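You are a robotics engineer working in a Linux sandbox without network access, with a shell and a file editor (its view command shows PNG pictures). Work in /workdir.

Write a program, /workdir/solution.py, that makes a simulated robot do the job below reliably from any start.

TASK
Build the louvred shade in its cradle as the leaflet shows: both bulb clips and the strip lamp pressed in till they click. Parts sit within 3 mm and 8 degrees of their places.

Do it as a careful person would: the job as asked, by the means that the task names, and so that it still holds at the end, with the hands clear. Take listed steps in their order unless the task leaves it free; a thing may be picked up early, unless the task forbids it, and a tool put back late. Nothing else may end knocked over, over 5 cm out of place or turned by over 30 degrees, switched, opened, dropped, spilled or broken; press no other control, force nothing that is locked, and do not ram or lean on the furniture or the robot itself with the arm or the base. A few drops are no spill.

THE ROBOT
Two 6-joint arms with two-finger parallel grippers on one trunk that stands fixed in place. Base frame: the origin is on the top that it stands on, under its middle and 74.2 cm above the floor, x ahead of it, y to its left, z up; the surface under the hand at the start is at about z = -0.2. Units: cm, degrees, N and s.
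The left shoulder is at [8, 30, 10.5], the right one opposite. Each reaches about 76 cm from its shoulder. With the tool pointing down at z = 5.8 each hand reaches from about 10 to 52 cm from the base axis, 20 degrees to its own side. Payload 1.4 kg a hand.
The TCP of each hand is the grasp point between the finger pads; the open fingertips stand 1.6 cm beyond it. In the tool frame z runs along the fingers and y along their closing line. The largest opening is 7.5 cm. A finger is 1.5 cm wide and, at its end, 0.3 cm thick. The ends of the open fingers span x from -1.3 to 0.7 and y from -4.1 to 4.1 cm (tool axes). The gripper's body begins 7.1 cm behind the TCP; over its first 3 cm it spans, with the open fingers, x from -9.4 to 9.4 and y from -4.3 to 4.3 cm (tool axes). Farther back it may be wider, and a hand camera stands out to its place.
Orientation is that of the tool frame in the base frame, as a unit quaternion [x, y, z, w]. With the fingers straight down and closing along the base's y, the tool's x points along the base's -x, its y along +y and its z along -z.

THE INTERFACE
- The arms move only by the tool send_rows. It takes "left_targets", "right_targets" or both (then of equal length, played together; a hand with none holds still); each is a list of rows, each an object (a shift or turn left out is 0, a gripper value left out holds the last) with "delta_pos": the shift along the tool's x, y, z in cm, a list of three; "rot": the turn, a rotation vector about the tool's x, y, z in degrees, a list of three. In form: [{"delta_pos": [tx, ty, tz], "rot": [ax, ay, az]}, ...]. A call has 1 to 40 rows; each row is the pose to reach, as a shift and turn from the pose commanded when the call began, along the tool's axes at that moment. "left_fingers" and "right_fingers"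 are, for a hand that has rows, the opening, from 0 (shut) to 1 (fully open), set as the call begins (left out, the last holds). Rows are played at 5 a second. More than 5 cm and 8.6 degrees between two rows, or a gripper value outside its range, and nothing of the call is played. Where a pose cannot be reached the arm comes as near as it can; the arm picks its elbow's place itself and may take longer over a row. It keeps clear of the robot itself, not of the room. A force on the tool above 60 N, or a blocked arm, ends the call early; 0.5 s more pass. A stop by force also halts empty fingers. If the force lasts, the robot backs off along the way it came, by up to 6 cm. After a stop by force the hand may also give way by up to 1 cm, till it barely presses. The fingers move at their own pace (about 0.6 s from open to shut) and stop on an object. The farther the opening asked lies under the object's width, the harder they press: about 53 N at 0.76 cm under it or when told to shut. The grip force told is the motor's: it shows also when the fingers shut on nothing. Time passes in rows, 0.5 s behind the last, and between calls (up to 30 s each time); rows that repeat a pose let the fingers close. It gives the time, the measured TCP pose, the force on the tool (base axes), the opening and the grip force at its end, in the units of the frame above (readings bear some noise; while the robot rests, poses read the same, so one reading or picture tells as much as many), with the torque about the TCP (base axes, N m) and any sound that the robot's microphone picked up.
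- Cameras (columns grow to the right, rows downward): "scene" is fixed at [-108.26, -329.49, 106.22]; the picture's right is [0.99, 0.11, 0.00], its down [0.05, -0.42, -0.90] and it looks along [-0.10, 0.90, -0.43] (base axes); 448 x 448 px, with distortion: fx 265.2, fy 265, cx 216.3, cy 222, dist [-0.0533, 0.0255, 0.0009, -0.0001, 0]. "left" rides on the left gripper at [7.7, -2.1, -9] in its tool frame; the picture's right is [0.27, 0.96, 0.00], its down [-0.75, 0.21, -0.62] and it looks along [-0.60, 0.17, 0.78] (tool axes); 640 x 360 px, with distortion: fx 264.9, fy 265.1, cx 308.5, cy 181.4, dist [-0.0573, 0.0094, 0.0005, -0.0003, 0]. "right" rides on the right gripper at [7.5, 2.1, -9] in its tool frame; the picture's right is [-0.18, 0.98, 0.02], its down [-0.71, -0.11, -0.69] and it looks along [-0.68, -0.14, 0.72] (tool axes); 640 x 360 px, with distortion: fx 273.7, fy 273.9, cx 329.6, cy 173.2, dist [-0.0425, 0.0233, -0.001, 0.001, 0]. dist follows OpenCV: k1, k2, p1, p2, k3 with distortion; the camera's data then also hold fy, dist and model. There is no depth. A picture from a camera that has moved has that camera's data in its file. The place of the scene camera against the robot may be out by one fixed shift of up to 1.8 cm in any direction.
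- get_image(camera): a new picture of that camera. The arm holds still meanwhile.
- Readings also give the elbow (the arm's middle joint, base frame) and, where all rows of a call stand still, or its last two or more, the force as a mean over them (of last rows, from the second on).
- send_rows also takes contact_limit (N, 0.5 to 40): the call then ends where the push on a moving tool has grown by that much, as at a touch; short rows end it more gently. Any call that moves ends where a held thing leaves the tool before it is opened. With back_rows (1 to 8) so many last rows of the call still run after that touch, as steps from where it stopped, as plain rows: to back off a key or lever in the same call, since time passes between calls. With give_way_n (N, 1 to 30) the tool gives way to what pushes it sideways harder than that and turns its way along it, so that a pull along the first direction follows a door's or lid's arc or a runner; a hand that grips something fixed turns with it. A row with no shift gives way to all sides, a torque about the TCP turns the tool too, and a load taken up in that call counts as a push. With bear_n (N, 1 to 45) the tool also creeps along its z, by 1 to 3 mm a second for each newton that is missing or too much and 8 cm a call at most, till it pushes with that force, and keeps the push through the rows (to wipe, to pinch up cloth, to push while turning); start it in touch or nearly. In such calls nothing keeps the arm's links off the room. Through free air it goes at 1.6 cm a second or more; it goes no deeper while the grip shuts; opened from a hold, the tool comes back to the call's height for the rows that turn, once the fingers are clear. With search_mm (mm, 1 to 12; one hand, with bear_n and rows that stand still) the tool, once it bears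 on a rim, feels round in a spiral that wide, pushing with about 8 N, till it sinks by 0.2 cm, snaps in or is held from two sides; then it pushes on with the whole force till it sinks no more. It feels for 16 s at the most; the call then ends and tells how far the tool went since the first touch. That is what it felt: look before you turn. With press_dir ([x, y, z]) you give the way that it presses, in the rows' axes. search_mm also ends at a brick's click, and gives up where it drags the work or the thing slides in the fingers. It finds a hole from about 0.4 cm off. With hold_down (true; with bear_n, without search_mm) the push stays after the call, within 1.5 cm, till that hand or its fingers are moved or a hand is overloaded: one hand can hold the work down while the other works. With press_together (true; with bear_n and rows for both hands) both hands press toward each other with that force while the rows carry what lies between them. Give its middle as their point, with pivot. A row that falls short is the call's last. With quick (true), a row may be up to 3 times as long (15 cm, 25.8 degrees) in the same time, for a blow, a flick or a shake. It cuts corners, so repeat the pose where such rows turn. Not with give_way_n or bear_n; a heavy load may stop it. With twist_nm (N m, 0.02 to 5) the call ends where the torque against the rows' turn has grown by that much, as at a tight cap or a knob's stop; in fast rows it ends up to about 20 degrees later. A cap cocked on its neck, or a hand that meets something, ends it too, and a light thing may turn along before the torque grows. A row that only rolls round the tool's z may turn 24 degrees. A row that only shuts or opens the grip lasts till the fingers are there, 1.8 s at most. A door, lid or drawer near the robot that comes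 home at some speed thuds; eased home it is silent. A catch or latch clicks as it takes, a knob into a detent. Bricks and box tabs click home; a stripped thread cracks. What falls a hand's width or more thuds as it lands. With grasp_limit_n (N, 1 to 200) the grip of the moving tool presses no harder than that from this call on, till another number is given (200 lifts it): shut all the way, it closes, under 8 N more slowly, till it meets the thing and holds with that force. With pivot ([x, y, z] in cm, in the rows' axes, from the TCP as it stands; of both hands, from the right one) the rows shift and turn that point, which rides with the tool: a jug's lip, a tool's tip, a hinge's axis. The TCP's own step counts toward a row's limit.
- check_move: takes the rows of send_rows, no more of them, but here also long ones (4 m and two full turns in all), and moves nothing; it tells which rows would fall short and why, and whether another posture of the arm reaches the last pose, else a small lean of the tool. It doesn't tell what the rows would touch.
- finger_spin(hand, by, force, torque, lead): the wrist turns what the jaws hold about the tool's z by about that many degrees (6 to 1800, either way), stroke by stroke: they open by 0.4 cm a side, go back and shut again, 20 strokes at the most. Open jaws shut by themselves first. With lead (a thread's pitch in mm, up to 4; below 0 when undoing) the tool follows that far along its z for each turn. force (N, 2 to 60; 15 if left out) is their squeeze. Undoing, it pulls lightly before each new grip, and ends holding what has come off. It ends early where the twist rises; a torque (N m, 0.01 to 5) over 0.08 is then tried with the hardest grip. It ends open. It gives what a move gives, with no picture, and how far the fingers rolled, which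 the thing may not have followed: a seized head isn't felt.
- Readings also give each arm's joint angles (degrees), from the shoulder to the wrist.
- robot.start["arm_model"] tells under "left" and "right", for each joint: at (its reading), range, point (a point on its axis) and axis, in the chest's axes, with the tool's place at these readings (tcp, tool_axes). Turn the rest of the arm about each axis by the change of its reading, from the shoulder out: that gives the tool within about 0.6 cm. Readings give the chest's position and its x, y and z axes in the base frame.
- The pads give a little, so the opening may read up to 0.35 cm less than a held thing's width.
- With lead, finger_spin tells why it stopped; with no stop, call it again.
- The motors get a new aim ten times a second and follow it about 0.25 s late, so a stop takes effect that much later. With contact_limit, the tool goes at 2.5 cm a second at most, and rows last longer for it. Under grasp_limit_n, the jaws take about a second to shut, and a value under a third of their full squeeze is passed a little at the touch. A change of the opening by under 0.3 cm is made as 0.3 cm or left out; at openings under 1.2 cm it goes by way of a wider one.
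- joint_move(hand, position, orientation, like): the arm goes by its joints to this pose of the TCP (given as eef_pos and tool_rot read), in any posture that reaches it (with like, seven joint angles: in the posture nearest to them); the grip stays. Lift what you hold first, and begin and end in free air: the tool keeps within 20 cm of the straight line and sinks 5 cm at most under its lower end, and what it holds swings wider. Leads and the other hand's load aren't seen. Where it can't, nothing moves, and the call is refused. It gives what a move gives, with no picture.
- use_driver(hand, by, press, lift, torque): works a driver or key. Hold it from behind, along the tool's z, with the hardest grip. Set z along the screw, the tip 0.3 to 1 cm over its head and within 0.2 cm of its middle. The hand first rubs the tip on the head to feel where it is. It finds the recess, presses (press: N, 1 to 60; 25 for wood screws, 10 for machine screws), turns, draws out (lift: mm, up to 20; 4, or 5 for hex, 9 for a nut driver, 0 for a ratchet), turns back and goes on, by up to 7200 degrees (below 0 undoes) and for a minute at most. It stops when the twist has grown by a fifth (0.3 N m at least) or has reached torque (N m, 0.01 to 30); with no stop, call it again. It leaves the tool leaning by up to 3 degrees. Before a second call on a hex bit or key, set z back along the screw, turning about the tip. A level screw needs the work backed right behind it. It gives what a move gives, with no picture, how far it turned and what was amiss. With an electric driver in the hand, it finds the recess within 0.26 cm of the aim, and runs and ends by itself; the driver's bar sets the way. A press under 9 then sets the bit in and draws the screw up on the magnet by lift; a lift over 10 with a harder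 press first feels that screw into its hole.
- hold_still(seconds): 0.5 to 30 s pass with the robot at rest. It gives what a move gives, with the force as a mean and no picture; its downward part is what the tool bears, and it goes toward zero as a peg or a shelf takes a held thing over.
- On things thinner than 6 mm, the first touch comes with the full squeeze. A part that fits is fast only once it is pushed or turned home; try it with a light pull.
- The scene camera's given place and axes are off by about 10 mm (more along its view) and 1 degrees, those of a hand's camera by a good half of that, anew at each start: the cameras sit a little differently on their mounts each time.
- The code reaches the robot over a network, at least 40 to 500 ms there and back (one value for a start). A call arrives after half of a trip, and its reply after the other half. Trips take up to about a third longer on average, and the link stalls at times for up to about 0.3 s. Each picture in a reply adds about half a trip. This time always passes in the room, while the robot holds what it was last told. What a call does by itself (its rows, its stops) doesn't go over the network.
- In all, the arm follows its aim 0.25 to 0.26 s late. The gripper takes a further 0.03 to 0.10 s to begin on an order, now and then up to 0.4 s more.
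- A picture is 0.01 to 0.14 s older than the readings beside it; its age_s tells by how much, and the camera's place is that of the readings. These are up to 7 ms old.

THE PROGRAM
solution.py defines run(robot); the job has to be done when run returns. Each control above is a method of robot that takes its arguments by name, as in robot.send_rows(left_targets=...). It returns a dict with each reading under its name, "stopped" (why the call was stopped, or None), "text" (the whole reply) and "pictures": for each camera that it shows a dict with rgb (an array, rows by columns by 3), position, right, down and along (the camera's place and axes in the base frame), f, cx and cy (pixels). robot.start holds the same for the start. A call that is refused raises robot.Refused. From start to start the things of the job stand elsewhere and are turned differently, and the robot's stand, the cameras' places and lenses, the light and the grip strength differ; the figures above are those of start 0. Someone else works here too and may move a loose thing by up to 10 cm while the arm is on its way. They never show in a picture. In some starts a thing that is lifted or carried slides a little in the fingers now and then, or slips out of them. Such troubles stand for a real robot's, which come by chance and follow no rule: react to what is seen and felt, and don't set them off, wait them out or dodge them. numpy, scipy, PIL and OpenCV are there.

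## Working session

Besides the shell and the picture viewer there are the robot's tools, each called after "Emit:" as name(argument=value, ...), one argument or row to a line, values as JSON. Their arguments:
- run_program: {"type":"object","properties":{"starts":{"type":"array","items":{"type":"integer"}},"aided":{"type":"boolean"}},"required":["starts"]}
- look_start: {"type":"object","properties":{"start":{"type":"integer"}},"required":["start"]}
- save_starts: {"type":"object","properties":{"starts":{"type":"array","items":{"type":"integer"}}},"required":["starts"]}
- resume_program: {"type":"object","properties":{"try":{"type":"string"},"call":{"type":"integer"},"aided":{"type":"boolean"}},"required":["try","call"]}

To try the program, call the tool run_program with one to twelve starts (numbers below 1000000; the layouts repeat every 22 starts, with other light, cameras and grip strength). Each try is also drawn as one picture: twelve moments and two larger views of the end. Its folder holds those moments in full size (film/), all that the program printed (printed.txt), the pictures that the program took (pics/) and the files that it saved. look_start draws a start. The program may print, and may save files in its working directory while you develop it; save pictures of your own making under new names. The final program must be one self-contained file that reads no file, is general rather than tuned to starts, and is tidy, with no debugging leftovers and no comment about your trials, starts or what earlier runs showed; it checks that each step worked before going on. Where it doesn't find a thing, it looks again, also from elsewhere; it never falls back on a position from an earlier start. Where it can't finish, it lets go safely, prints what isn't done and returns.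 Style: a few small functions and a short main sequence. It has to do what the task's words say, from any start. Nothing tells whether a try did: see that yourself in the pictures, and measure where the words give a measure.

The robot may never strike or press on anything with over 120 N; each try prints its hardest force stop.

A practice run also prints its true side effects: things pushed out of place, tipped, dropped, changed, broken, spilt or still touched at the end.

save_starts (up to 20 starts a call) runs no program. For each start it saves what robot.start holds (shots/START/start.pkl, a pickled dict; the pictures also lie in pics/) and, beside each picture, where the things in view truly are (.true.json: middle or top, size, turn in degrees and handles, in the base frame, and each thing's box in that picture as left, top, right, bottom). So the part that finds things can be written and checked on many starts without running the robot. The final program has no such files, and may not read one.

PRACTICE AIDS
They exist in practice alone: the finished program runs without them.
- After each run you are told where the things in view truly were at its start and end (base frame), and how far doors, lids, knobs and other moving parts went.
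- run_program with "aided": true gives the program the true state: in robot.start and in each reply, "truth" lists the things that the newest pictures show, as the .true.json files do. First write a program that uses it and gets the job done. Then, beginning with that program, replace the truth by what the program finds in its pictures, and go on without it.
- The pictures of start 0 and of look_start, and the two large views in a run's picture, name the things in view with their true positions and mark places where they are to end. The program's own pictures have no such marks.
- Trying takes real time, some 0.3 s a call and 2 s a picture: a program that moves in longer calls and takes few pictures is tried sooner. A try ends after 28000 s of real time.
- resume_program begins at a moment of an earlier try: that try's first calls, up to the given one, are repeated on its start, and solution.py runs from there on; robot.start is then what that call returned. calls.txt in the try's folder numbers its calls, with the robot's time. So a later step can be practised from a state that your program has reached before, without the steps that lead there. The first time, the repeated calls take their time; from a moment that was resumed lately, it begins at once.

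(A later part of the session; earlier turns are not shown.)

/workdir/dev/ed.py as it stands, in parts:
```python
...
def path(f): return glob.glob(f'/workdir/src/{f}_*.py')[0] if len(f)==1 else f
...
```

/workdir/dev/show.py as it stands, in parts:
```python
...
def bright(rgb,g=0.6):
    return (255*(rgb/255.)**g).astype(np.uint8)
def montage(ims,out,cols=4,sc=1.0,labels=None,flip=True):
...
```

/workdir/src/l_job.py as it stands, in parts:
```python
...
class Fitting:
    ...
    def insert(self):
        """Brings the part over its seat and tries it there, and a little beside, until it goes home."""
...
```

```bash
cd /workdir && cp solution.py bak/solution_043.py
```

```text
(no output)
```

Emit:
run_program(
  starts=[198,199,200,201,202,203,204,205,206,207,208],
)

```text
start 198: the program ran to its end; ended at 1301 s after 682 calls; force stops 0; side effects: none; picture: runs/043_start198/film.png
truly, at the start (base frame, cm): slotted trough middle [27.1, 20.4, 2.5], turned 53.0 degrees; reflector strip middle [19.5, -10.9, 0.4], turned 101.0 degrees; brass louvre middle [34.6, -26.3, 1.6], turned 5.0 degrees; brass louvre middle [37.6, -26.0, 1.6], turned 5.0 degrees; brass louvre middle [40.6, -25.8, 1.6], turned 5.0 degrees; brass louvre middle [43.5, -25.5, 1.6], turned 5.0 degrees; brass louvre middle [46.4, -25.3, 1.6], turned 5.0 degrees; brass louvre middle [49.2, -25.1, 1.6], turned 5.0 degrees; walnut end cheek middle [31.7, -26.5, 3.4], turned 5.0 degrees; walnut end cheek middle [52.2, -24.8, 3.4], turned 5.0 degrees; bulb clip middle [39.5, -36.1, 0.6], turned 39.0 degrees; strip lamp middle [47.8, 1.9, 1.9], turned -85.0 degrees; dimmer packet middle [29.0, -39.8, 1.1], turned -47.0 degrees; white spares box inner wall middle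 [41.5, -52.7, -0.1], turned to 0.0 degrees (shut 90.0, open 0.0); white spares box wall top middle [40.6, -55.2, -0.1], turned to 0.0 degrees (shut 90.0, open 0.0); white spares box right front ear middle [27.6, -52.9, -0.1], turned to -0.0 degrees (shut 90.0, open 0.0)
truly, at the end (base frame, cm): slotted trough middle [36.6, -2.0, 3.7], turned -85.0 degrees; reflector strip middle [36.6, -1.9, 1.9], turned 95.0 degrees; brass louvre middle [36.6, -3.6, 6.2], turned 95.0 degrees; brass louvre middle [36.9, -6.7, 6.2], turned 95.0 degrees; brass louvre middle [37.1, -9.8, 6.2], turned 95.0 degrees; brass louvre middle [36.2, 2.7, 6.2], turned 95.0 degrees; brass louvre middle [36.4, -0.5, 6.2], turned 95.0 degrees; brass louvre middle [35.9, 5.8, 6.2], turned 95.0 degrees; walnut end cheek middle [35.6, 10.8, 4.5], turned -85.0 degrees; walnut end cheek middle [37.6, -14.8, 4.5], turned 94.0 degrees; bulb clip middle [35.7, 8.7, 2.8], turned -85.0 degrees; strip lamp middle [36.6, -2.0, 3.3], turned -86.0 degrees; dimmer packet middle [29.0, -39.8, 1.1], turned -47.0 degrees; white spares box right front ear middle [27.6, -52.9, -0.1], turned to -0.0 degrees (shut 90.0, open 0.0); white spares box inner wall middle [41.5, -52.7, -0.1], turned to 0.0 degrees (shut 90.0, open 0.0); white spares box wall top middle [40.6, -55.2, -0.1], turned to 0.0 degrees (shut 90.0, open 0.0)
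truly, parts that move: white spares box inner wall turns from 90 (shut) to 0 (open) degrees: 0 at the start, 0 to 0 on the way, 0 at the end; white spares box wall top turns from 90 (shut) to 0 (open) degrees: 0 at the start, 0 to 0 on the way, 0 at the end; white spares box right front ear turns from 90 (shut) to 0 (open) degrees: -0 at the start, -0 to -0 on the way, -0 at the end; white spares box right side turns from 90 (shut) to 0 (open) degrees: 0 at the start, 0 to 0 on the way, 0 at the end; white spares box front wall turns from 90 (shut) to 0 (open) degrees: -0 at the start, -0 to -0 on the way, -0 at the end; white spares box back wall turns from 90 (shut) to 0 (open) degrees: -0 at the start, -0 to -0 on the way, -0 at the end; white spares box left front ear turns from 90 (shut) to 0 (open) degrees: -0 at the start, -0 to -0 on the way, -0 at the end; white spares box right back ear turns from 90 (shut) to 0 (open) degrees: 0 at the start, 0 to 0 on the way, 0 at the end
clip: the arm fell short
lamp: it does not go in
The shade is built.

start 199: the program ran to its end; ended at 1264 s after 615 calls; force stops 0; side effects: none; picture: runs/043_start199/film.png
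truly, at the start (base frame, cm): slotted trough middle [28.6, 21.9, 2.1], turned -160.0 degrees; brass louvre middle [36.6, -26.2, 1.2], turned 6.0 degrees; brass louvre middle [39.3, -25.9, 1.2], turned 6.0 degrees; brass louvre middle [42.1, -25.6, 1.2], turned 6.0 degrees; brass louvre middle [44.9, -25.3, 1.2], turned 6.0 degrees; brass louvre middle [47.6, -25.0, 1.2], turned 6.0 degrees; brass louvre middle [50.4, -24.7, 1.2], turned 6.0 degrees; walnut end cheek middle [33.7, -26.5, 2.9], turned 6.0 degrees; walnut end cheek middle [53.1, -24.4, 2.9], turned 6.0 degrees; strip lamp middle [48.6, 2.3, 1.6], turned -84.0 degrees; dimmer packet middle [31.3, -38.8, 0.8], turned -37.0 degrees; white spares box right front ear middle [31.1, -52.4, -0.4], turned to -0.0 degrees (shut 90.0, open 0.0); white spares box inner wall middle [44.9, -54.6, -0.4], turned to 0.0 degrees (shut 90.0, open 0.0); white spares box wall top middle [43.6, -56.9, -0.4], turned to 0.0 degrees (shut 90.0, open 0.0); white spares box front wall middle [42.2, -59.2, -0.4], turned to -0.0 degrees (shut 90.0, open 0.0); leaflet middle [62.6, 3.3, 12.7], turned -82.0 degrees
truly, at the end (base frame, cm): slotted trough middle [37.3, -2.0, 3.2], turned 96.0 degrees; reflector strip middle [37.3, -2.0, 1.5], turned -84.0 degrees; brass louvre middle [37.7, -6.5, 5.6], turned 96.0 degrees; brass louvre middle [36.8, 2.4, 5.6], turned 96.0 degrees; brass louvre middle [37.2, -0.5, 5.6], turned 96.0 degrees; brass louvre middle [37.4, -3.5, 5.6], turned 96.0 degrees; brass louvre middle [36.6, 5.4, 5.6], turned 96.0 degrees; brass louvre middle [38.1, -9.4, 5.6], turned 96.0 degrees; walnut end cheek middle [36.0, 10.1, 4.0], turned 96.0 degrees; walnut end cheek middle [38.6, -14.1, 4.0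], turned 96.0 degrees; bulb clip middle [38.4, -12.2, 2.4], turned 96.0 degrees; bulb clip middle [36.2, 8.2, 2.4], turned 94.0 degrees; strip lamp middle [37.3, -2.0, 2.9], turned -84.0 degrees; dimmer packet middle [31.3, -38.8, 0.8], turned -37.0 degrees; white spares box right front ear middle [31.1, -52.4, -0.4], turned to -0.0 degrees (shut 90.0, open 0.0); white spares box right side middle [26.4, -60.4, -0.4], turned to 0.0 degrees (shut 90.0, open 0.0)
truly, parts that move: white spares box right front ear turns from 90 (shut) to 0 (open) degrees: -0 at the start, -0 to -0 on the way, -0 at the end; white spares box inner wall turns from 90 (shut) to 0 (open) degrees: 0 at the start, 0 to 0 on the way, 0 at the end; white spares box wall top turns from 90 (shut) to 0 (open) degrees: 0 at the start, 0 to 0 on the way, 0 at the end; white spares box front wall turns from 90 (shut) to 0 (open) degrees: -0 at the start, -0 to -0 on the way, -0 at the end; white spares box right side turns from 90 (shut) to 0 (open) degrees: 0 at the start, 0 to 0 on the way, 0 at the end; white spares box back wall turns from 90 (shut) to 0 (open) degrees: -0 at the start, -0 to -0 on the way, -0 at the end; white spares box right back ear turns from 90 (shut) to 0 (open) degrees: 0 at the start, 0 to 0 on the way, 0 at the end; white spares box right lid wing turns from 90 (shut) to 0 (open) degrees: 0 at the start, 0 to 0 on the way, 0 at the end
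The shade is built.

start 200: the program ran to its end; ended at 1249 s after 600 calls; force stops 0; side effects: none; picture: runs/043_start200/film.png
truly, at the start (base frame, cm): slotted trough middle [36.4, 24.3, 1.7], turned 151.0 degrees; brass louvre middle [35.4, -28.7, 0.8], turned 1.0 degrees; brass louvre middle [38.3, -28.6, 0.8], turned 1.0 degrees; brass louvre middle [41.1, -28.6, 0.8], turned 1.0 degrees; brass louvre middle [43.8, -28.6, 0.8], turned 1.0 degrees; brass louvre middle [46.8, -28.5, 0.8], turned 1.0 degrees; brass louvre middle [49.4, -28.5, 0.8], turned 1.0 degrees; walnut end cheek middle [52.3, -28.4, 2.5], turned 1.0 degrees; strip lamp middle [50.2, -1.5, 1.1], turned -89.0 degrees; dimmer packet middle [34.5, -42.6, 1.3], turned -12.0 degrees; white spares box inner wall middle [35.5, -52.1, -0.8], turned to 0.0 degrees (shut 90.0, open 0.0); white spares box wall top middle [35.1, -54.7, -0.8], turned to 0.0 degrees (shut 90.0, open 0.0); white spares box front wall middle [34.8, -57.3, -0.8], turned to -0.0 degrees (shut 90.0, open 0.0); white spares box left front ear middle [47.7, -58.9, -0.8], turned to -0.0 degrees (shut 90.0, open 0.0); leaflet middle [64.3, 0.7, 12.3], turned -88.0 degrees; white spares box middle [33.5, -66.3, -0.8], turned 172.0 degrees
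truly, at the end (base frame, cm): slotted trough middle [38.6, -4.5, 2.8], turned 91.0 degrees; reflector strip middle [38.7, -4.6, 1.1], turned 91.0 degrees; brass louvre middle [38.7, -9.1, 5.2], turned 91.0 degrees; brass louvre middle [38.6, -6.1, 5.2], turned 91.0 degrees; brass louvre middle [38.8, -12.0, 5.2], turned 91.0 degrees; brass louvre middle [38.6, -3.1, 5.2], turned 91.0 degrees; brass louvre middle [38.5, -0.1, 5.2], turned 91.0 degrees; brass louvre middle [38.5, 2.9, 5.2], turned 91.0 degrees; walnut end cheek middle [38.5, 7.7, 3.6], turned -89.0 degrees; walnut end cheek middle [38.8, -16.8, 3.6], turned 91.0 degrees; bulb clip middle [38.5, 5.8, 2.0], turned 91.0 degrees; strip lamp middle [38.6, -4.5, 2.5], turned -89.0 degrees; dimmer packet middle [34.5, -42.6, 1.3], turned -12.0 degrees; white spares box inner wall middle [35.5, -52.1, -0.8], turned to 0.0 degrees (shut 90.0, open 0.0); white spares box wall top middle [35.1, -54.7, -0.8], turned to 0.0 degrees (shut 90.0, open 0.0); white spares box front wall middle [34.8, -57.3, -0.8], turned to -0.0 degrees (shut 90.0, open 0.0)
truly, parts that move: white spares box inner wall turns from 90 (shut) to 0 (open) degrees: 0 at the start, 0 to 0 on the way, 0 at the end; white spares box wall top turns from 90 (shut) to 0 (open) degrees: 0 at the start, 0 to 0 on the way, 0 at the end; white spares box front wall turns from 90 (shut) to 0 (open) degrees: -0 at the start, -0 to -0 on the way, -0 at the end; white spares box left front ear turns from 90 (shut) to 0 (open) degrees: -0 at the start, -0 to -0 on the way, -0 at the end; white spares box right front ear turns from 90 (shut) to 0 (open) degrees: -0 at the start, -0 to -0 on the way, -0 at the end; white spares box left side turns from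 90 (shut) to 0 (open) degrees: 0 at the start, 0 to 0 on the way, 0 at the end; white spares box back wall turns from 90 (shut) to 0 (open) degrees: -0 at the start, -0 to -0 on the way, -0 at the end; white spares box right side turns from 90 (shut) to 0 (open) degrees: 0 at the start, 0 to 0 on the way, 0 at the end
The shade is built.

start 201: the program ran to its end; ended at 1122 s after 575 calls; force stops 0; side effects: none; picture: runs/043_start201/film.png
truly, at the start (base frame, cm): slotted trough middle [25.4, 30.0, 2.7], turned 93.0 degrees; reflector strip middle [21.1, -5.8, 0.6], turned -98.0 degrees; brass louvre middle [33.3, -29.9, 1.7], turned 2.0 degrees; brass louvre middle [36.3, -29.7, 1.7], turned 2.0 degrees; brass louvre middle [39.1, -29.6, 1.7], turned 2.0 degrees; brass louvre middle [42.2, -29.5, 1.7], turned 2.0 degrees; brass louvre middle [45.0, -29.4, 1.7], turned 2.0 degrees; walnut end cheek middle [27.2, -30.1, 3.6], turned 2.0 degrees; walnut end cheek middle [48.1, -29.3, 3.6], turned 2.0 degrees; bulb clip middle [36.2, -39.5, 0.8], turned 60.0 degrees; strip lamp middle [44.6, -2.4, 2.1], turned -88.0 degrees; dimmer packet middle [23.6, -42.1, 1.3], turned -20.0 degrees; leaflet middle [59.1, -1.8, 13.1], turned -87.0 degrees; white spares box inner wall middle [36.5, -62.1, 0.0], turned to 0.0 degrees (shut 90.0, open 0.0); white spares box wall top middle [36.2, -64.7, 0.0], turned to 0.0 degrees (shut 90.0, open 0.0); white spares box front wall middle [35.8, -67.4, 0.0], turned to -0.0 degrees (shut 90.0, open 0.0)
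truly, at the end (base frame, cm): slotted trough middle [33.2, -5.8, 3.9], turned 92.0 degrees; reflector strip middle [33.2, -5.8, 2.0], turned -88.0 degrees; brass louvre middle [33.3, -10.6, 6.4], turned 92.0 degrees; brass louvre middle [33.2, -7.3, 6.4], turned 92.0 degrees; brass louvre middle [33.4, -13.8, 6.4], turned 92.0 degrees; brass louvre middle [33.0, -0.9, 6.4], turned 92.0 degrees; brass louvre middle [32.8, 2.2, 6.4], turned 92.0 degrees; brass louvre middle [33.1, -4.2, 6.4], turned 93.0 degrees; walnut end cheek middle [32.7, 7.3, 4.8], turned 92.0 degrees; walnut end cheek middle [33.7, -18.8, 4.8], turned 92.0 degrees; bulb clip middle [33.6, -16.7, 3.0], turned 92.0 degrees; bulb clip middle [32.8, 5.2, 3.0], turned 92.0 degrees; strip lamp middle [33.2, -5.8, 3.5], turned -88.0 degrees; dimmer packet middle [23.6, -42.1, 1.3], turned -20.0 degrees; white spares box inner wall middle [36.5, -62.1, 0.0], turned to 0.0 degrees (shut 90.0, open 0.0); white spares box wall top middle [36.2, -64.7, 0.0], turned to 0.0 degrees (shut 90.0, open 0.0)
truly, parts that move: white spares box inner wall turns from 90 (shut) to 0 (open) degrees: 0 at the start, 0 to 0 on the way, 0 at the end; white spares box wall top turns from 90 (shut) to 0 (open) degrees: 0 at the start, 0 to 0 on the way, 0 at the end; white spares box front wall turns from 90 (shut) to 0 (open) degrees: -0 at the start, -0 to -0 on the way, -0 at the end; white spares box right side turns from 90 (shut) to 0 (open) degrees: 0 at the start, 0 to 0 on the way, 0 at the end; white spares box right front ear turns from 90 (shut) to 0 (open) degrees: -0 at the start, -0 to -0 on the way, -0 at the end; white spares box left front ear turns from 90 (shut) to 0 (open) degrees: -0 at the start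, -0 to -0 on the way, -0 at the end
reflector: it is not where it was
The shade is built.

start 202: the program ran to its end; ended at 1015 s after 517 calls; force stops 0; side effects: none; picture: runs/043_start202/film.png
truly, at the start (base frame, cm): slotted trough middle [23.7, 25.2, 2.9], turned 94.0 degrees; reflector strip middle [19.5, -10.3, 0.6], turned 88.0 degrees; brass louvre middle [35.2, -29.2, 1.9], turned 3.0 degrees; brass louvre middle [38.5, -29.0, 1.9], turned 3.0 degrees; brass louvre middle [41.5, -28.8, 1.9], turned 3.0 degrees; brass louvre middle [44.6, -28.6, 1.9], turned 3.0 degrees; brass louvre middle [47.8, -28.5, 1.9], turned 3.0 degrees; brass louvre middle [50.9, -28.3, 1.9], turned 3.0 degrees; walnut end cheek middle [32.1, -29.4, 3.8], turned 3.0 degrees; walnut end cheek middle [54.1, -28.1, 3.8], turned 3.0 degrees; strip lamp middle [45.4, 3.6, 1.2], turned -84.0 degrees; dimmer packet middle [38.5, -43.9, 1.3], turned -9.0 degrees; white spares box inner wall middle [40.4, -54.7, 0.1], turned to 0.0 degrees (shut 90.0, open 0.0); white spares box wall top middle [40.4, -57.4, 0.1], turned to 0.0 degrees (shut 90.0, open 0.0); white spares box front wall middle [40.4, -60.0, 0.1], turned to -0.0 degrees (shut 90.0, open 0.0); white spares box left front ear middle [53.4, -59.9, 0.1], turned to -0.0 degrees (shut 90.0, open 0.0)
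truly, at the end (base frame, cm): slotted trough middle [38.2, -5.0, 4.1], turned 93.0 degrees; reflector strip middle [38.2, -5.0, 2.2], turned 93.0 degrees; brass louvre middle [38.7, -13.4, 6.8], turned 93.0 degrees; brass louvre middle [38.0, -3.3, 6.8], turned -87.0 degrees; brass louvre middle [38.4, -10.0, 6.8], turned 93.0 degrees; brass louvre middle [38.2, -6.7, 6.8], turned -87.0 degrees; brass louvre middle [37.7, 3.4, 6.8], turned 93.0 degrees; brass louvre middle [37.8, 0.0, 6.8], turned 93.0 degrees; walnut end cheek middle [37.4, 8.7, 5.1], turned -86.0 degrees; walnut end cheek middle [38.9, -18.7, 5.1], turned 93.0 degrees; bulb clip middle [37.5, 6.5, 3.2], turned -86.0 degrees; strip lamp middle [38.2, -5.0, 3.8], turned -87.0 degrees; dimmer packet middle [38.5, -43.9, 1.3], turned -9.0 degrees; white spares box right front ear middle [27.4, -59.8, 0.1], turned to -0.0 degrees (shut 90.0, open 0.0); white spares box inner wall middle [40.4, -54.7, 0.1], turned to 0.0 degrees (shut 90.0, open 0.0); white spares box wall top middle [40.4, -57.4, 0.1], turned to 0.0 degrees (shut 90.0, open 0.0)
truly, parts that move: white spares box inner wall turns from 90 (shut) to 0 (open) degrees: 0 at the start, 0 to 0 on the way, 0 at the end; white spares box wall top turns from 90 (shut) to 0 (open) degrees: 0 at the start, 0 to 0 on the way, 0 at the end; white spares box front wall turns from 90 (shut) to 0 (open) degrees: -0 at the start, -0 to -0 on the way, -0 at the end; white spares box left front ear turns from 90 (shut) to 0 (open) degrees: -0 at the start, -0 to -0 on the way, -0 at the end; white spares box right side turns from 90 (shut) to 0 (open) degrees: 0 at the start, 0 to 0 on the way, 0 at the end; white spares box right front ear turns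 from 90 (shut) to 0 (open) degrees: -0 at the start, -0 to -0 on the way, -0 at the end; white spares box right back ear turns from 90 (shut) to 0 (open) degrees: 0 at the start, 0 to 0 on the way, 0 at the end
lamp: there is no way to move it
The shade is built.

start 203: the program ran to its end; ended at 1066 s after 582 calls; force stops 0; side effects: none; picture: runs/043_start203/film.png
truly, at the start (base frame, cm): slotted trough middle [40.6, 21.7, 2.7], turned -172.0 degrees; brass louvre middle [31.7, -34.1, 1.7], turned -5.0 degrees; brass louvre middle [35.0, -34.3, 1.7], turned -5.0 degrees; brass louvre middle [38.0, -34.6, 1.7], turned -5.0 degrees; brass louvre middle [40.9, -34.8, 1.7], turned -5.0 degrees; brass louvre middle [44.2, -35.1, 1.7], turned -5.0 degrees; brass louvre middle [47.1, -35.3, 1.7], turned -5.0 degrees; walnut end cheek middle [50.2, -35.6, 3.6], turned -5.0 degrees; bulb clip middle [41.8, -44.1, 0.8], turned 133.0 degrees; strip lamp middle [49.7, -8.4, 2.1], turned -95.0 degrees; dimmer packet middle [27.1, -45.2, 1.3], turned 7.0 degrees; leaflet middle [63.5, -9.5, 13.1], turned -95.0 degrees; white spares box inner wall middle [28.7, -56.6, 0.0], turned to 0.0 degrees (shut 90.0, open 0.0); white spares box left front ear middle [41.0, -63.2, 0.0], turned to -0.0 degrees (shut 90.0, open 0.0); white spares box front wall middle [28.1, -61.8, 0.0], turned to -0.0 degrees (shut 90.0, open 0.0)
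truly, at the end (base frame, cm): slotted trough middle [37.9, -10.5, 3.9], turned 85.0 degrees; brass louvre middle [37.4, -15.4, 6.6], turned 86.0 degrees; brass louvre middle [37.7, -12.1, 6.6], turned 85.0 degrees; brass louvre middle [37.1, -18.7, 6.6], turned 85.0 degrees; brass louvre middle [38.0, -8.9, 6.6], turned 85.0 degrees; brass louvre middle [38.4, -5.6, 6.6], turned 85.0 degrees; brass louvre middle [38.6, -2.3, 6.6], turned 85.0 degrees; walnut end cheek middle [39.1, 2.9, 4.9], turned 85.0 degrees; walnut end cheek middle [36.8, -23.9, 4.9], turned 85.0 degrees; strip lamp middle [37.9, -10.5, 3.6], turned -95.0 degrees; dimmer packet middle [27.1, -45.2, 1.3], turned 7.0 degrees; white spares box inner wall middle [28.7, -56.6, 0.0], turned to 0.0 degrees (shut 90.0, open 0.0); white spares box wall top middle [28.4, -59.2, 0.0], turned to 0.0 degrees (shut 90.0, open 0.0); white spares box front wall middle [28.1, -61.8, 0.0], turned to -0.0 degrees (shut 90.0, open 0.0); white spares box left front ear middle [41.0, -63.2, 0.0], turned to -0.0 degrees (shut 90.0, open 0.0); white spares box middle [27.0, -70.8, 0.0], turned 173.0 degrees
truly, parts that move: white spares box inner wall turns from 90 (shut) to 0 (open) degrees: 0 at the start, 0 to 0 on the way, 0 at the end; white spares box left front ear turns from 90 (shut) to 0 (open) degrees: -0 at the start, -0 to -0 on the way, -0 at the end; white spares box front wall turns from 90 (shut) to 0 (open) degrees: -0 at the start, -0 to -0 on the way, -0 at the end; white spares box wall top turns from 90 (shut) to 0 (open) degrees: 0 at the start, 0 to 0 on the way, 0 at the end; white spares box back wall turns from 90 (shut) to 0 (open) degrees: -0 at the start, -0 to -0 on the way, -0 at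 the end; white spares box right front ear turns from 90 (shut) to 0 (open) degrees: -0 at the start, -0 to -0 on the way, -0 at the end; white spares box right side turns from 90 (shut) to 0 (open) degrees: 0 at the start, 0 to 0 on the way, 0 at the end
The shade is built.

start 204: the program ran to its end; ended at 1303 s after 595 calls; force stops 0; side effects: none; picture: runs/043_start204/film.png
truly, at the start (base frame, cm): slotted trough middle [28.0, 25.2, 2.7], turned 8.0 degrees; brass louvre middle [34.7, -24.5, 1.6], turned 7.0 degrees; brass louvre middle [37.9, -24.1, 1.6], turned 7.0 degrees; brass louvre middle [41.2, -23.8, 1.6], turned 7.0 degrees; brass louvre middle [44.4, -23.4, 1.6], turned 7.0 degrees; brass louvre middle [47.8, -23.0, 1.6], turned 7.0 degrees; brass louvre middle [50.8, -22.6, 1.6], turned 7.0 degrees; walnut end cheek middle [31.6, -24.9, 3.6], turned 7.0 degrees; walnut end cheek middle [54.2, -22.2, 3.6], turned 7.0 degrees; strip lamp middle [47.4, 7.0, 2.0], turned -82.0 degrees; dimmer packet middle [41.0, -42.0, 1.1], turned -37.0 degrees; white spares box inner wall middle [38.8, -50.3, -0.2], turned to 0.0 degrees (shut 90.0, open 0.0); white spares box wall top middle [38.6, -52.9, -0.2], turned to 0.0 degrees (shut 90.0, open 0.0); white spares box front wall middle [38.4, -55.6, -0.2], turned to -0.0 degrees (shut 90.0, open 0.0); leaflet middle [61.5, 5.8, 12.9], turned -83.0 degrees; white spares box left front ear middle [51.4, -56.3, -0.2], turned to -0.0 degrees (shut 90.0, open 0.0)
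truly, at the end (base frame, cm): slotted trough middle [36.6, -0.1, 4.0], turned -84.0 degrees; reflector strip middle [36.6, -0.2, 2.0], turned 96.0 degrees; brass louvre middle [36.0, 5.0, 6.7], turned -84.0 degrees; brass louvre middle [36.4, 1.6, 6.7], turned -84.0 degrees; brass louvre middle [36.8, -1.8, 6.7], turned -84.0 degrees; brass louvre middle [37.1, -5.3, 6.7], turned 96.0 degrees; brass louvre middle [37.5, -8.8, 6.7], turned 96.0 degrees; brass louvre middle [35.7, 8.4, 6.7], turned 96.0 degrees; walnut end cheek middle [35.1, 13.9, 4.9], turned -84.0 degrees; walnut end cheek middle [38.1, -14.3, 4.9], turned 96.0 degrees; bulb clip middle [35.3, 11.7, 3.0], turned 97.0 degrees; strip lamp middle [36.6, -0.1, 3.6], turned -84.0 degrees; dimmer packet middle [41.0, -42.0, 1.1], turned -37.0 degrees; white spares box inner wall middle [38.8, -50.3, -0.2], turned to 0.0 degrees (shut 90.0, open 0.0); white spares box wall top middle [38.6, -52.9, -0.2], turned to 0.0 degrees (shut 90.0, open 0.0); white spares box front wall middle [38.4, -55.6, -0.2], turned to -0.0 degrees (shut 90.0, open 0.0)
truly, parts that move: white spares box inner wall turns from 90 (shut) to 0 (open) degrees: 0 at the start, 0 to 0 on the way, 0 at the end; white spares box wall top turns from 90 (shut) to 0 (open) degrees: 0 at the start, 0 to 0 on the way, 0 at the end; white spares box front wall turns from 90 (shut) to 0 (open) degrees: -0 at the start, -0 to -0 on the way, -0 at the end; white spares box left front ear turns from 90 (shut) to 0 (open) degrees: -0 at the start, -0 to -0 on the way, -0 at the end; white spares box right front ear turns from 90 (shut) to 0 (open) degrees: -0 at the start, -0 to -0 on the way, -0 at the end; white spares box back wall turns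 from 90 (shut) to 0 (open) degrees: -0 at the start, -0 to -0 on the way, -0 at the end; white spares box left side turns from 90 (shut) to 0 (open) degrees: 0 at the start, 0 to 0 on the way, 0 at the end
The shade is built.

start 205: the program ran to its end; ended at 1421 s after 707 calls; force stops 0; side effects: none; picture: runs/043_start205/film.png
truly, at the start (base frame, cm): slotted trough middle [33.5, 23.7, 2.3], turned -52.0 degrees; brass louvre middle [33.3, -30.3, 1.4], turned -2.0 degrees; brass louvre middle [36.3, -30.4, 1.4], turned -2.0 degrees; brass louvre middle [39.2, -30.5, 1.4], turned -2.0 degrees; brass louvre middle [41.9, -30.6, 1.4], turned -2.0 degrees; brass louvre middle [44.9, -30.6, 1.4], turned -2.0 degrees; brass louvre middle [47.6, -30.7, 1.4], turned -2.0 degrees; walnut end cheek middle [30.6, -30.3, 3.1], turned -2.0 degrees; walnut end cheek middle [50.5, -30.8, 3.1], turned -2.0 degrees; bulb clip middle [45.9, -19.4, 0.5], turned 55.0 degrees; strip lamp middle [49.3, -3.8, 1.7], turned -92.0 degrees; dimmer packet middle [30.8, -42.3, 1.1], turned -40.0 degrees; white spares box inner wall middle [31.0, -54.9, -0.2], turned to 0.0 degrees (shut 90.0, open 0.0); white spares box wall top middle [30.7, -57.6, -0.2], turned to 0.0 degrees (shut 90.0, open 0.0); white spares box left front ear middle [43.5, -61.1, -0.2], turned to -0.0 degrees (shut 90.0, open 0.0); white spares box front wall middle [30.5, -60.3, -0.2], turned to -0.0 degrees (shut 90.0, open 0.0)
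truly, at the end (base frame, cm): slotted trough middle [37.6, -6.5, 3.4], turned -91.0 degrees; reflector strip middle [37.6, -6.5, 1.7], turned -91.0 degrees; brass louvre middle [37.6, -4.9, 5.8], turned 89.0 degrees; brass louvre middle [37.7, -1.9, 5.8], turned 88.0 degrees; brass louvre middle [37.4, -11.1, 5.8], turned 89.0 degrees; brass louvre middle [37.9, 1.1, 5.8], turned 89.0 degrees; brass louvre middle [37.4, -14.1, 5.8], turned 89.0 degrees; brass louvre middle [37.6, -8.0, 5.8], turned 88.0 degrees; walnut end cheek middle [37.9, 6.0, 4.3], turned -91.0 degrees; walnut end cheek middle [37.3, -18.9, 4.3], turned 89.0 degrees; bulb clip middle [37.9, 4.0, 2.6], turned 89.0 degrees; strip lamp middle [37.6, -6.5, 3.1], turned -91.0 degrees; dimmer packet middle [30.8, -42.3, 1.1], turned -40.0 degrees; white spares box inner wall middle [31.0, -54.9, -0.2], turned to 0.0 degrees (shut 90.0, open 0.0); white spares box wall top middle [30.7, -57.6, -0.2], turned to 0.0 degrees (shut 90.0, open 0.0); white spares box front wall middle [30.5, -60.3, -0.2], turned to -0.0 degrees (shut 90.0, open 0.0)
truly, parts that move: white spares box inner wall turns from 90 (shut) to 0 (open) degrees: 0 at the start, 0 to 0 on the way, 0 at the end; white spares box wall top turns from 90 (shut) to 0 (open) degrees: 0 at the start, 0 to 0 on the way, 0 at the end; white spares box left front ear turns from 90 (shut) to 0 (open) degrees: -0 at the start, -0 to -0 on the way, -0 at the end; white spares box front wall turns from 90 (shut) to 0 (open) degrees: -0 at the start, -0 to -0 on the way, -0 at the end; white spares box right side turns from 90 (shut) to 0 (open) degrees: 0 at the start, 0 to 0 on the way, 0 at the end; white spares box right front ear turns from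 90 (shut) to 0 (open) degrees: -0 at the start, -0 to -0 on the way, -0 at the end; white spares box left side turns from 90 (shut) to 0 (open) degrees: 0 at the start, 0 to 0 on the way, 0 at the end
cheek: it does not go in
The shade is built.

start 206: the program ran to its end; ended at 1166 s after 570 calls; force stops 0; side effects: none; picture: runs/043_start206/film.png
truly, at the start (base frame, cm): slotted trough middle [33.8, 19.8, 2.3], turned -139.0 degrees; brass louvre middle [33.9, -29.0, 1.3], turned 0.0 degrees; brass louvre middle [37.1, -29.1, 1.3], turned 0.0 degrees; brass louvre middle [40.2, -29.1, 1.3], turned 0.0 degrees; brass louvre middle [43.1, -29.1, 1.3], turned 0.0 degrees; brass louvre middle [46.3, -29.1, 1.3], turned 0.0 degrees; brass louvre middle [49.2, -29.1, 1.3], turned 0.0 degrees; walnut end cheek middle [30.9, -29.0, 3.2], turned 0.0 degrees; walnut end cheek middle [52.3, -29.1, 3.2], turned 0.0 degrees; bulb clip middle [45.9, -3.2, 0.4], turned -135.0 degrees; strip lamp middle [49.8, -2.1, 1.7], turned -90.0 degrees; dimmer packet middle [36.5, -43.4, 0.8], turned -47.0 degrees; white spares box inner wall middle [37.9, -56.0, -0.4], turned to 0.0 degrees (shut 90.0, open 0.0); white spares box wall top middle [36.9, -58.4, -0.4], turned to 0.0 degrees (shut 90.0, open 0.0); white spares box front wall middle [35.9, -60.9, -0.4], turned to -0.0 degrees (shut 90.0, open 0.0); leaflet middle [64.2, -3.0, 12.7], turned -89.0 degrees
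truly, at the end (base frame, cm): slotted trough middle [38.2, -5.0, 3.5], turned 89.0 degrees; brass louvre middle [38.1, -9.9, 6.1], turned 90.0 degrees; brass louvre middle [38.1, -6.6, 6.1], turned 89.0 degrees; brass louvre middle [38.0, -13.2, 6.1], turned 89.0 degrees; brass louvre middle [38.2, -3.4, 6.1], turned -91.0 degrees; brass louvre middle [38.3, 3.1, 6.1], turned 90.0 degrees; brass louvre middle [38.3, -0.1, 6.1], turned 89.0 degrees; walnut end cheek middle [38.3, 8.3, 4.4], turned -90.0 degrees; walnut end cheek middle [38.1, -18.4, 4.4], turned 90.0 degrees; dimmer packet middle [36.5, -43.4, 0.8], turned -47.0 degrees; white spares box inner wall middle [37.9, -56.0, -0.4], turned to 0.0 degrees (shut 90.0, open 0.0); white spares box wall top middle [36.9, -58.4, -0.4], turned to 0.0 degrees (shut 90.0, open 0.0); white spares box front wall middle [35.9, -60.9, -0.4], turned to -0.0 degrees (shut 90.0, open 0.0); white spares box right side middle [20.4, -64.3, -0.4], turned to 0.0 degrees (shut 90.0, open 0.0); white spares box middle [32.5, -69.3, -0.4], turned 158.0 degrees; white spares box left front ear middle [48.0, -65.6, -0.4], turned to -0.0 degrees (shut 90.0, open 0.0)
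truly, parts that move: white spares box inner wall turns from 90 (shut) to 0 (open) degrees: 0 at the start, 0 to 0 on the way, 0 at the end; white spares box wall top turns from 90 (shut) to 0 (open) degrees: 0 at the start, 0 to 0 on the way, 0 at the end; white spares box front wall turns from 90 (shut) to 0 (open) degrees: -0 at the start, -0 to -0 on the way, -0 at the end; white spares box right side turns from 90 (shut) to 0 (open) degrees: 0 at the start, 0 to 0 on the way, 0 at the end; white spares box right front ear turns from 90 (shut) to 0 (open) degrees: -0 at the start, -0 to -0 on the way, -0 at the end; white spares box left front ear turns from 90 (shut) to 0 (open) degrees: -0 at the start, -0 to -0 on the way, -0 at the end; white spares box back wall turns from 90 (shut) to 0 (open) degrees: -0 at the start, -0 to -0 on the way, -0 at the end; white spares box left side turns from 90 (shut) to 0 (open) degrees: 0 at the start, 0 to 0 on the way, 0 at the end
The shade is built.

start 207: the program ran to its end; ended at 1194 s after 602 calls; force stops 0; side effects: none; picture: runs/043_start207/film.png
truly, at the start (base frame, cm): slotted trough middle [27.3, 28.7, 2.1], turned -175.0 degrees; reflector strip middle [14.0, 5.4, -0.1], turned -82.0 degrees; brass louvre middle [34.7, -28.0, 1.1], turned 4.0 degrees; brass louvre middle [37.8, -27.8, 1.1], turned 4.0 degrees; brass louvre middle [40.7, -27.7, 1.1], turned 4.0 degrees; brass louvre middle [44.0, -27.4, 1.1], turned 4.0 degrees; brass louvre middle [46.9, -27.3, 1.1], turned 4.0 degrees; walnut end cheek middle [28.5, -28.5, 3.0], turned 4.0 degrees; walnut end cheek middle [50.1, -27.0, 3.0], turned 4.0 degrees; strip lamp middle [45.4, -0.3, 1.5], turned -86.0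 degrees; dimmer packet middle [34.9, -43.6, 0.5], turned -2.0 degrees; white spares box inner wall middle [38.5, -53.6, -0.6], turned to 0.0 degrees (shut 90.0, open 0.0); white spares box wall top middle [38.1, -56.3, -0.6], turned to 0.0 degrees (shut 90.0, open 0.0); white spares box front wall middle [37.7, -58.9, -0.6], turned to -0.0 degrees (shut 90.0, open 0.0); leaflet middle [59.0, 0.9, 12.5], turned -85.0 degrees; white spares box left front ear middle [50.6, -60.6, -0.6], turned to -0.0 degrees (shut 90.0, open 0.0)
truly, at the end (base frame, cm): slotted trough middle [34.1, -4.0, 3.3], turned 94.0 degrees; brass louvre middle [34.4, -8.9, 6.0], turned -86.0 degrees; brass louvre middle [34.2, -5.7, 6.0], turned 94.0 degrees; brass louvre middle [34.6, -12.2, 6.0], turned 94.0 degrees; brass louvre middle [34.0, -2.4, 6.0], turned 94.0 degrees; brass louvre middle [33.5, 4.2, 6.0], turned 94.0 degrees; brass louvre middle [33.7, 0.9, 6.0], turned 94.0 degrees; walnut end cheek middle [35.0, -17.5, 4.3], turned 94.0 degrees; walnut end cheek middle [33.2, 9.5, 4.3], turned 94.0 degrees; strip lamp middle [34.1, -4.0, 3.0], turned -86.0 degrees; dimmer packet middle [34.9, -43.6, 0.5], turned -2.0 degrees; white spares box inner wall middle [38.5, -53.6, -0.6], turned to 0.0 degrees (shut 90.0, open 0.0); white spares box wall top middle [38.1, -56.3, -0.6], turned to 0.0 degrees (shut 90.0, open 0.0); white spares box front wall middle [37.7, -58.9, -0.6], turned to -0.0 degrees (shut 90.0, open 0.0); white spares box right side middle [23.5, -65.9, -0.6], turned to 0.0 degrees (shut 90.0, open 0.0); white spares box middle [36.4, -67.8, -0.6], turned 171.0 degrees
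truly, parts that move: white spares box inner wall turns from 90 (shut) to 0 (open) degrees: 0 at the start, 0 to 0 on the way, 0 at the end; white spares box wall top turns from 90 (shut) to 0 (open) degrees: 0 at the start, 0 to 0 on the way, 0 at the end; white spares box front wall turns from 90 (shut) to 0 (open) degrees: -0 at the start, -0 to -0 on the way, -0 at the end; white spares box left front ear turns from 90 (shut) to 0 (open) degrees: -0 at the start, -0 to -0 on the way, -0 at the end; white spares box right side turns from 90 (shut) to 0 (open) degrees: 0 at the start, 0 to 0 on the way, 0 at the end; white spares box right front ear turns from 90 (shut) to 0 (open) degrees: -0 at the start, -0 to -0 on the way, -0 at the end; white spares box back wall turns from 90 (shut) to 0 (open) degrees: -0 at the start, -0 to -0 on the way, -0 at the end; white spares box left side turns from 90 (shut) to 0 (open) degrees: 0 at the start, 0 to 0 on the way, 0 at the end
louvre: it is stuck
The shade is built.

start 208: the program ran to its end; ended at 1380 s after 634 calls; force stops 0; side effects: none; picture: runs/043_start208/film.png
truly, at the start (base frame, cm): slotted trough middle [38.7, 25.8, 2.9], turned 10.0 degrees; brass louvre middle [34.5, -31.3, 1.9], turned 1.0 degrees; brass louvre middle [37.8, -31.2, 1.9], turned 1.0 degrees; brass louvre middle [40.9, -31.1, 1.9], turned 1.0 degrees; brass louvre middle [43.9, -31.1, 1.9], turned 1.0 degrees; brass louvre middle [47.2, -31.0, 1.9], turned 1.0 degrees; brass louvre middle [50.1, -30.9, 1.9], turned 1.0 degrees; walnut end cheek middle [53.4, -30.9, 3.8], turned 1.0 degrees; bulb clip middle [44.7, -24.2, 0.9], turned 169.0 degrees; strip lamp middle [49.9, -3.9, 2.3], turned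 -89.0 degrees; dimmer packet middle [28.2, -50.5, 1.4], turned -19.0 degrees; white spares box left front ear middle [41.3, -60.2, 0.1], turned to -0.0 degrees (shut 90.0, open 0.0); leaflet middle [64.1, -3.2, 13.2], turned -87.0 degrees; white spares box inner wall middle [27.4, -61.0, 0.1], turned to 0.0 degrees (shut 90.0, open 0.0); white spares box front wall middle [29.6, -65.8, 0.1], turned to -0.0 degrees (shut 90.0, open 0.0); white spares box left side middle [45.2, -68.6, 0.1], turned to 0.0 degrees (shut 90.0, open 0.0)
truly, at the end (base frame, cm): slotted trough middle [38.4, -7.2, 4.1], turned -89.0 degrees; reflector strip middle [38.3, -7.1, 2.2], turned 91.0 degrees; brass louvre middle [38.4, -8.9, 6.8], turned 91.0 degrees; brass louvre middle [38.4, -12.2, 6.8], turned 91.0 degrees; brass louvre middle [38.5, -15.6, 6.8], turned 92.0 degrees; brass louvre middle [38.3, -5.5, 6.8], turned 91.0 degrees; brass louvre middle [38.2, -2.2, 6.8], turned 92.0 degrees; brass louvre middle [38.2, 1.2, 6.8], turned 91.0 degrees; walnut end cheek middle [38.1, 6.5, 5.1], turned 92.0 degrees; walnut end cheek middle [38.8, -20.9, 5.1], turned -88.0 degrees; bulb clip middle [38.7, -18.7, 3.2], turned 92.0 degrees; bulb clip middle [38.1, 4.3, 3.2], turned -88.0 degrees; strip lamp middle [38.4, -7.2, 3.8], turned -88.0 degrees; dimmer packet middle [28.2, -50.5, 1.4], turned -19.0 degrees; white spares box inner wall middle [27.4, -61.0, 0.1], turned to 0.0 degrees (shut 90.0, open 0.0); white spares box wall top middle [28.5, -63.4, 0.1], turned to 0.0 degrees (shut 90.0, open 0.0)
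truly, parts that move: white spares box left front ear turns from 90 (shut) to 0 (open) degrees: -0 at the start, -0 to -0 on the way, -0 at the end; white spares box inner wall turns from 90 (shut) to 0 (open) degrees: 0 at the start, 0 to 0 on the way, 0 at the end; white spares box front wall turns from 90 (shut) to 0 (open) degrees: -0 at the start, -0 to -0 on the way, -0 at the end; white spares box left side turns from 90 (shut) to 0 (open) degrees: 0 at the start, 0 to 0 on the way, 0 at the end; white spares box wall top turns from 90 (shut) to 0 (open) degrees: 0 at the start, 0 to 0 on the way, 0 at the end; white spares box right front ear turns from 90 (shut) to 0 (open) degrees: -0 at the start, -0 to -0 on the way, -0 at the end
reflector: it is not where it was
reflector: stopped in row 8 (right hand): the held thing left the tool; the commanded pose is now the measured one
The shade is built.
```

View /workdir/runs/043_start206/film.png

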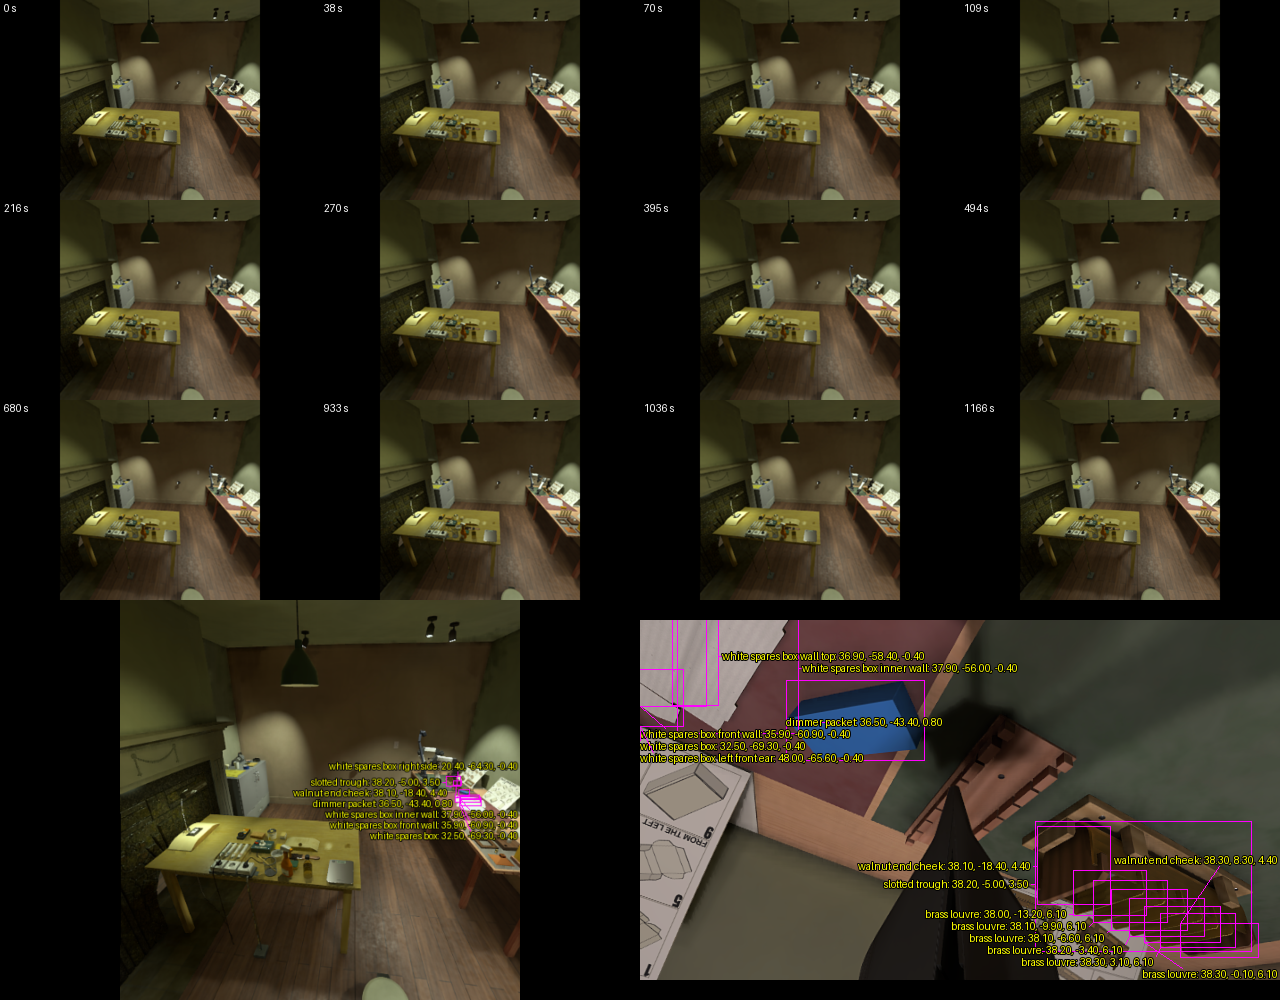

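```bash
cd /workdir && cat dev/w.py; ls runs/043_start206 ; ls runs/043_start206/pics | tail -6; head -c 600 runs/043_start206/calls.txt; for d in runs/043_start*; do echo $d $(grep -c -i 'snap\|click' $d/calls.txt); done; df -h /workdir | tail -1
```

```text
"""w.py rundir n n n ... [z=0.5] [cols=4]: raw pictures of a run without a log"""
import sys,glob,os,cv2,numpy as np
sys.path.insert(0,'/workdir/dev')
from show import *
d=glob.glob('/workdir/runs/'+sys.argv[1]+'*')[0]; o=dict(z=.6,cols=4); ims=[];lab=[]
for a in sys.argv[2:]:
    if '=' in a: o[a.split('=')[0]]=eval(a.split('=')[1])
for a in sys.argv[2:]:
    if '=' in a: continue
    f=glob.glob(f'{d}/pics/{int(a):03d}_*.png')[0]
    im=cv2.resize(bright(cv2.imread(f)[...,::-1].copy()),None,fx=o['z'],fy=o['z'],interpolation=cv2.INTER_AREA)[::-1,::-1]
    ims.append(im); lab.append(os.path.basename(f)[:-4])
montage(ims,'/workdir/pics/m.png',o['cols'],1,lab,flip=False)
calls.txt
film
film.png
pics
printed.txt
solution.py
616_right.json
616_right.png
619_right.json
619_right.png
621_right.json
621_right.png
1 0.9 s joint_move
2 4.3 s send_rows
3 5.2 s joint_move
4 8.6 s send_rows
5 11.0 s send_rows
6 11.2 s get_image
7 14.1 s send_rows
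8 14.4 s get_image
9 17.7 s send_rows
10 17.9 s get_image
11 21.4 s send_rows
12 21.7 s get_image
13 24.8 s send_rows
14 25.0 s get_image
15 29.5 s send_rows
16 29.8 s get_image
17 32.5 s send_rows
18 32.7 s get_image
19 35.5 s send_rows
20 35.7 s get_image
21 38.4 s send_rows
22 38.7 s get_image
23 41.6 s send_rows
24 41.8 s get_image
25 50.3 s send_rows
26 50.6 s get_image
27 53.5 s send_rows
28 53.7 s get_image
29 56.4 s send_rows
30 56.7 s get_image
31 59.6 s sruns/043_start198 0
runs/043_start199 0
runs/043_start200 0
runs/043_start201 0
runs/043_start202 0
runs/043_start203 0
runs/043_start204 0
runs/043_start205 0
runs/043_start206 0
runs/043_start207 0
runs/043_start208 0
/dev/vda        252G   11G   71G  14% /
```

```bash
cd /workdir && cat > dev/last.py <<'E'
"""last.py RUNPREFIX k: the k-th last picture of each try"""
import sys,glob,os,cv2,numpy as np
sys.path.insert(0,'/workdir/dev')
from show import *
ims=[];lab=[]
for d in sorted(glob.glob('/workdir/runs/'+sys.argv[1]+'_*')):
    fs=sorted(glob.glob(d+'/pics/*.png'),key=lambda f:int(os.path.basename(f).split('_')[0]))
    f=fs[-int(sys.argv[2])]
    ims.append(cv2.resize(bright(cv2.imread(f)[...,::-1].copy()),None,fx=.85,fy=.85,interpolation=cv2.INTER_AREA)[::-1,::-1]); lab.append(d[-3:])
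montage(ims,'/workdir/pics/m.png',3,1,lab,flip=False)
E
python dev/last.py 043 2
```

```text
(no output)
```

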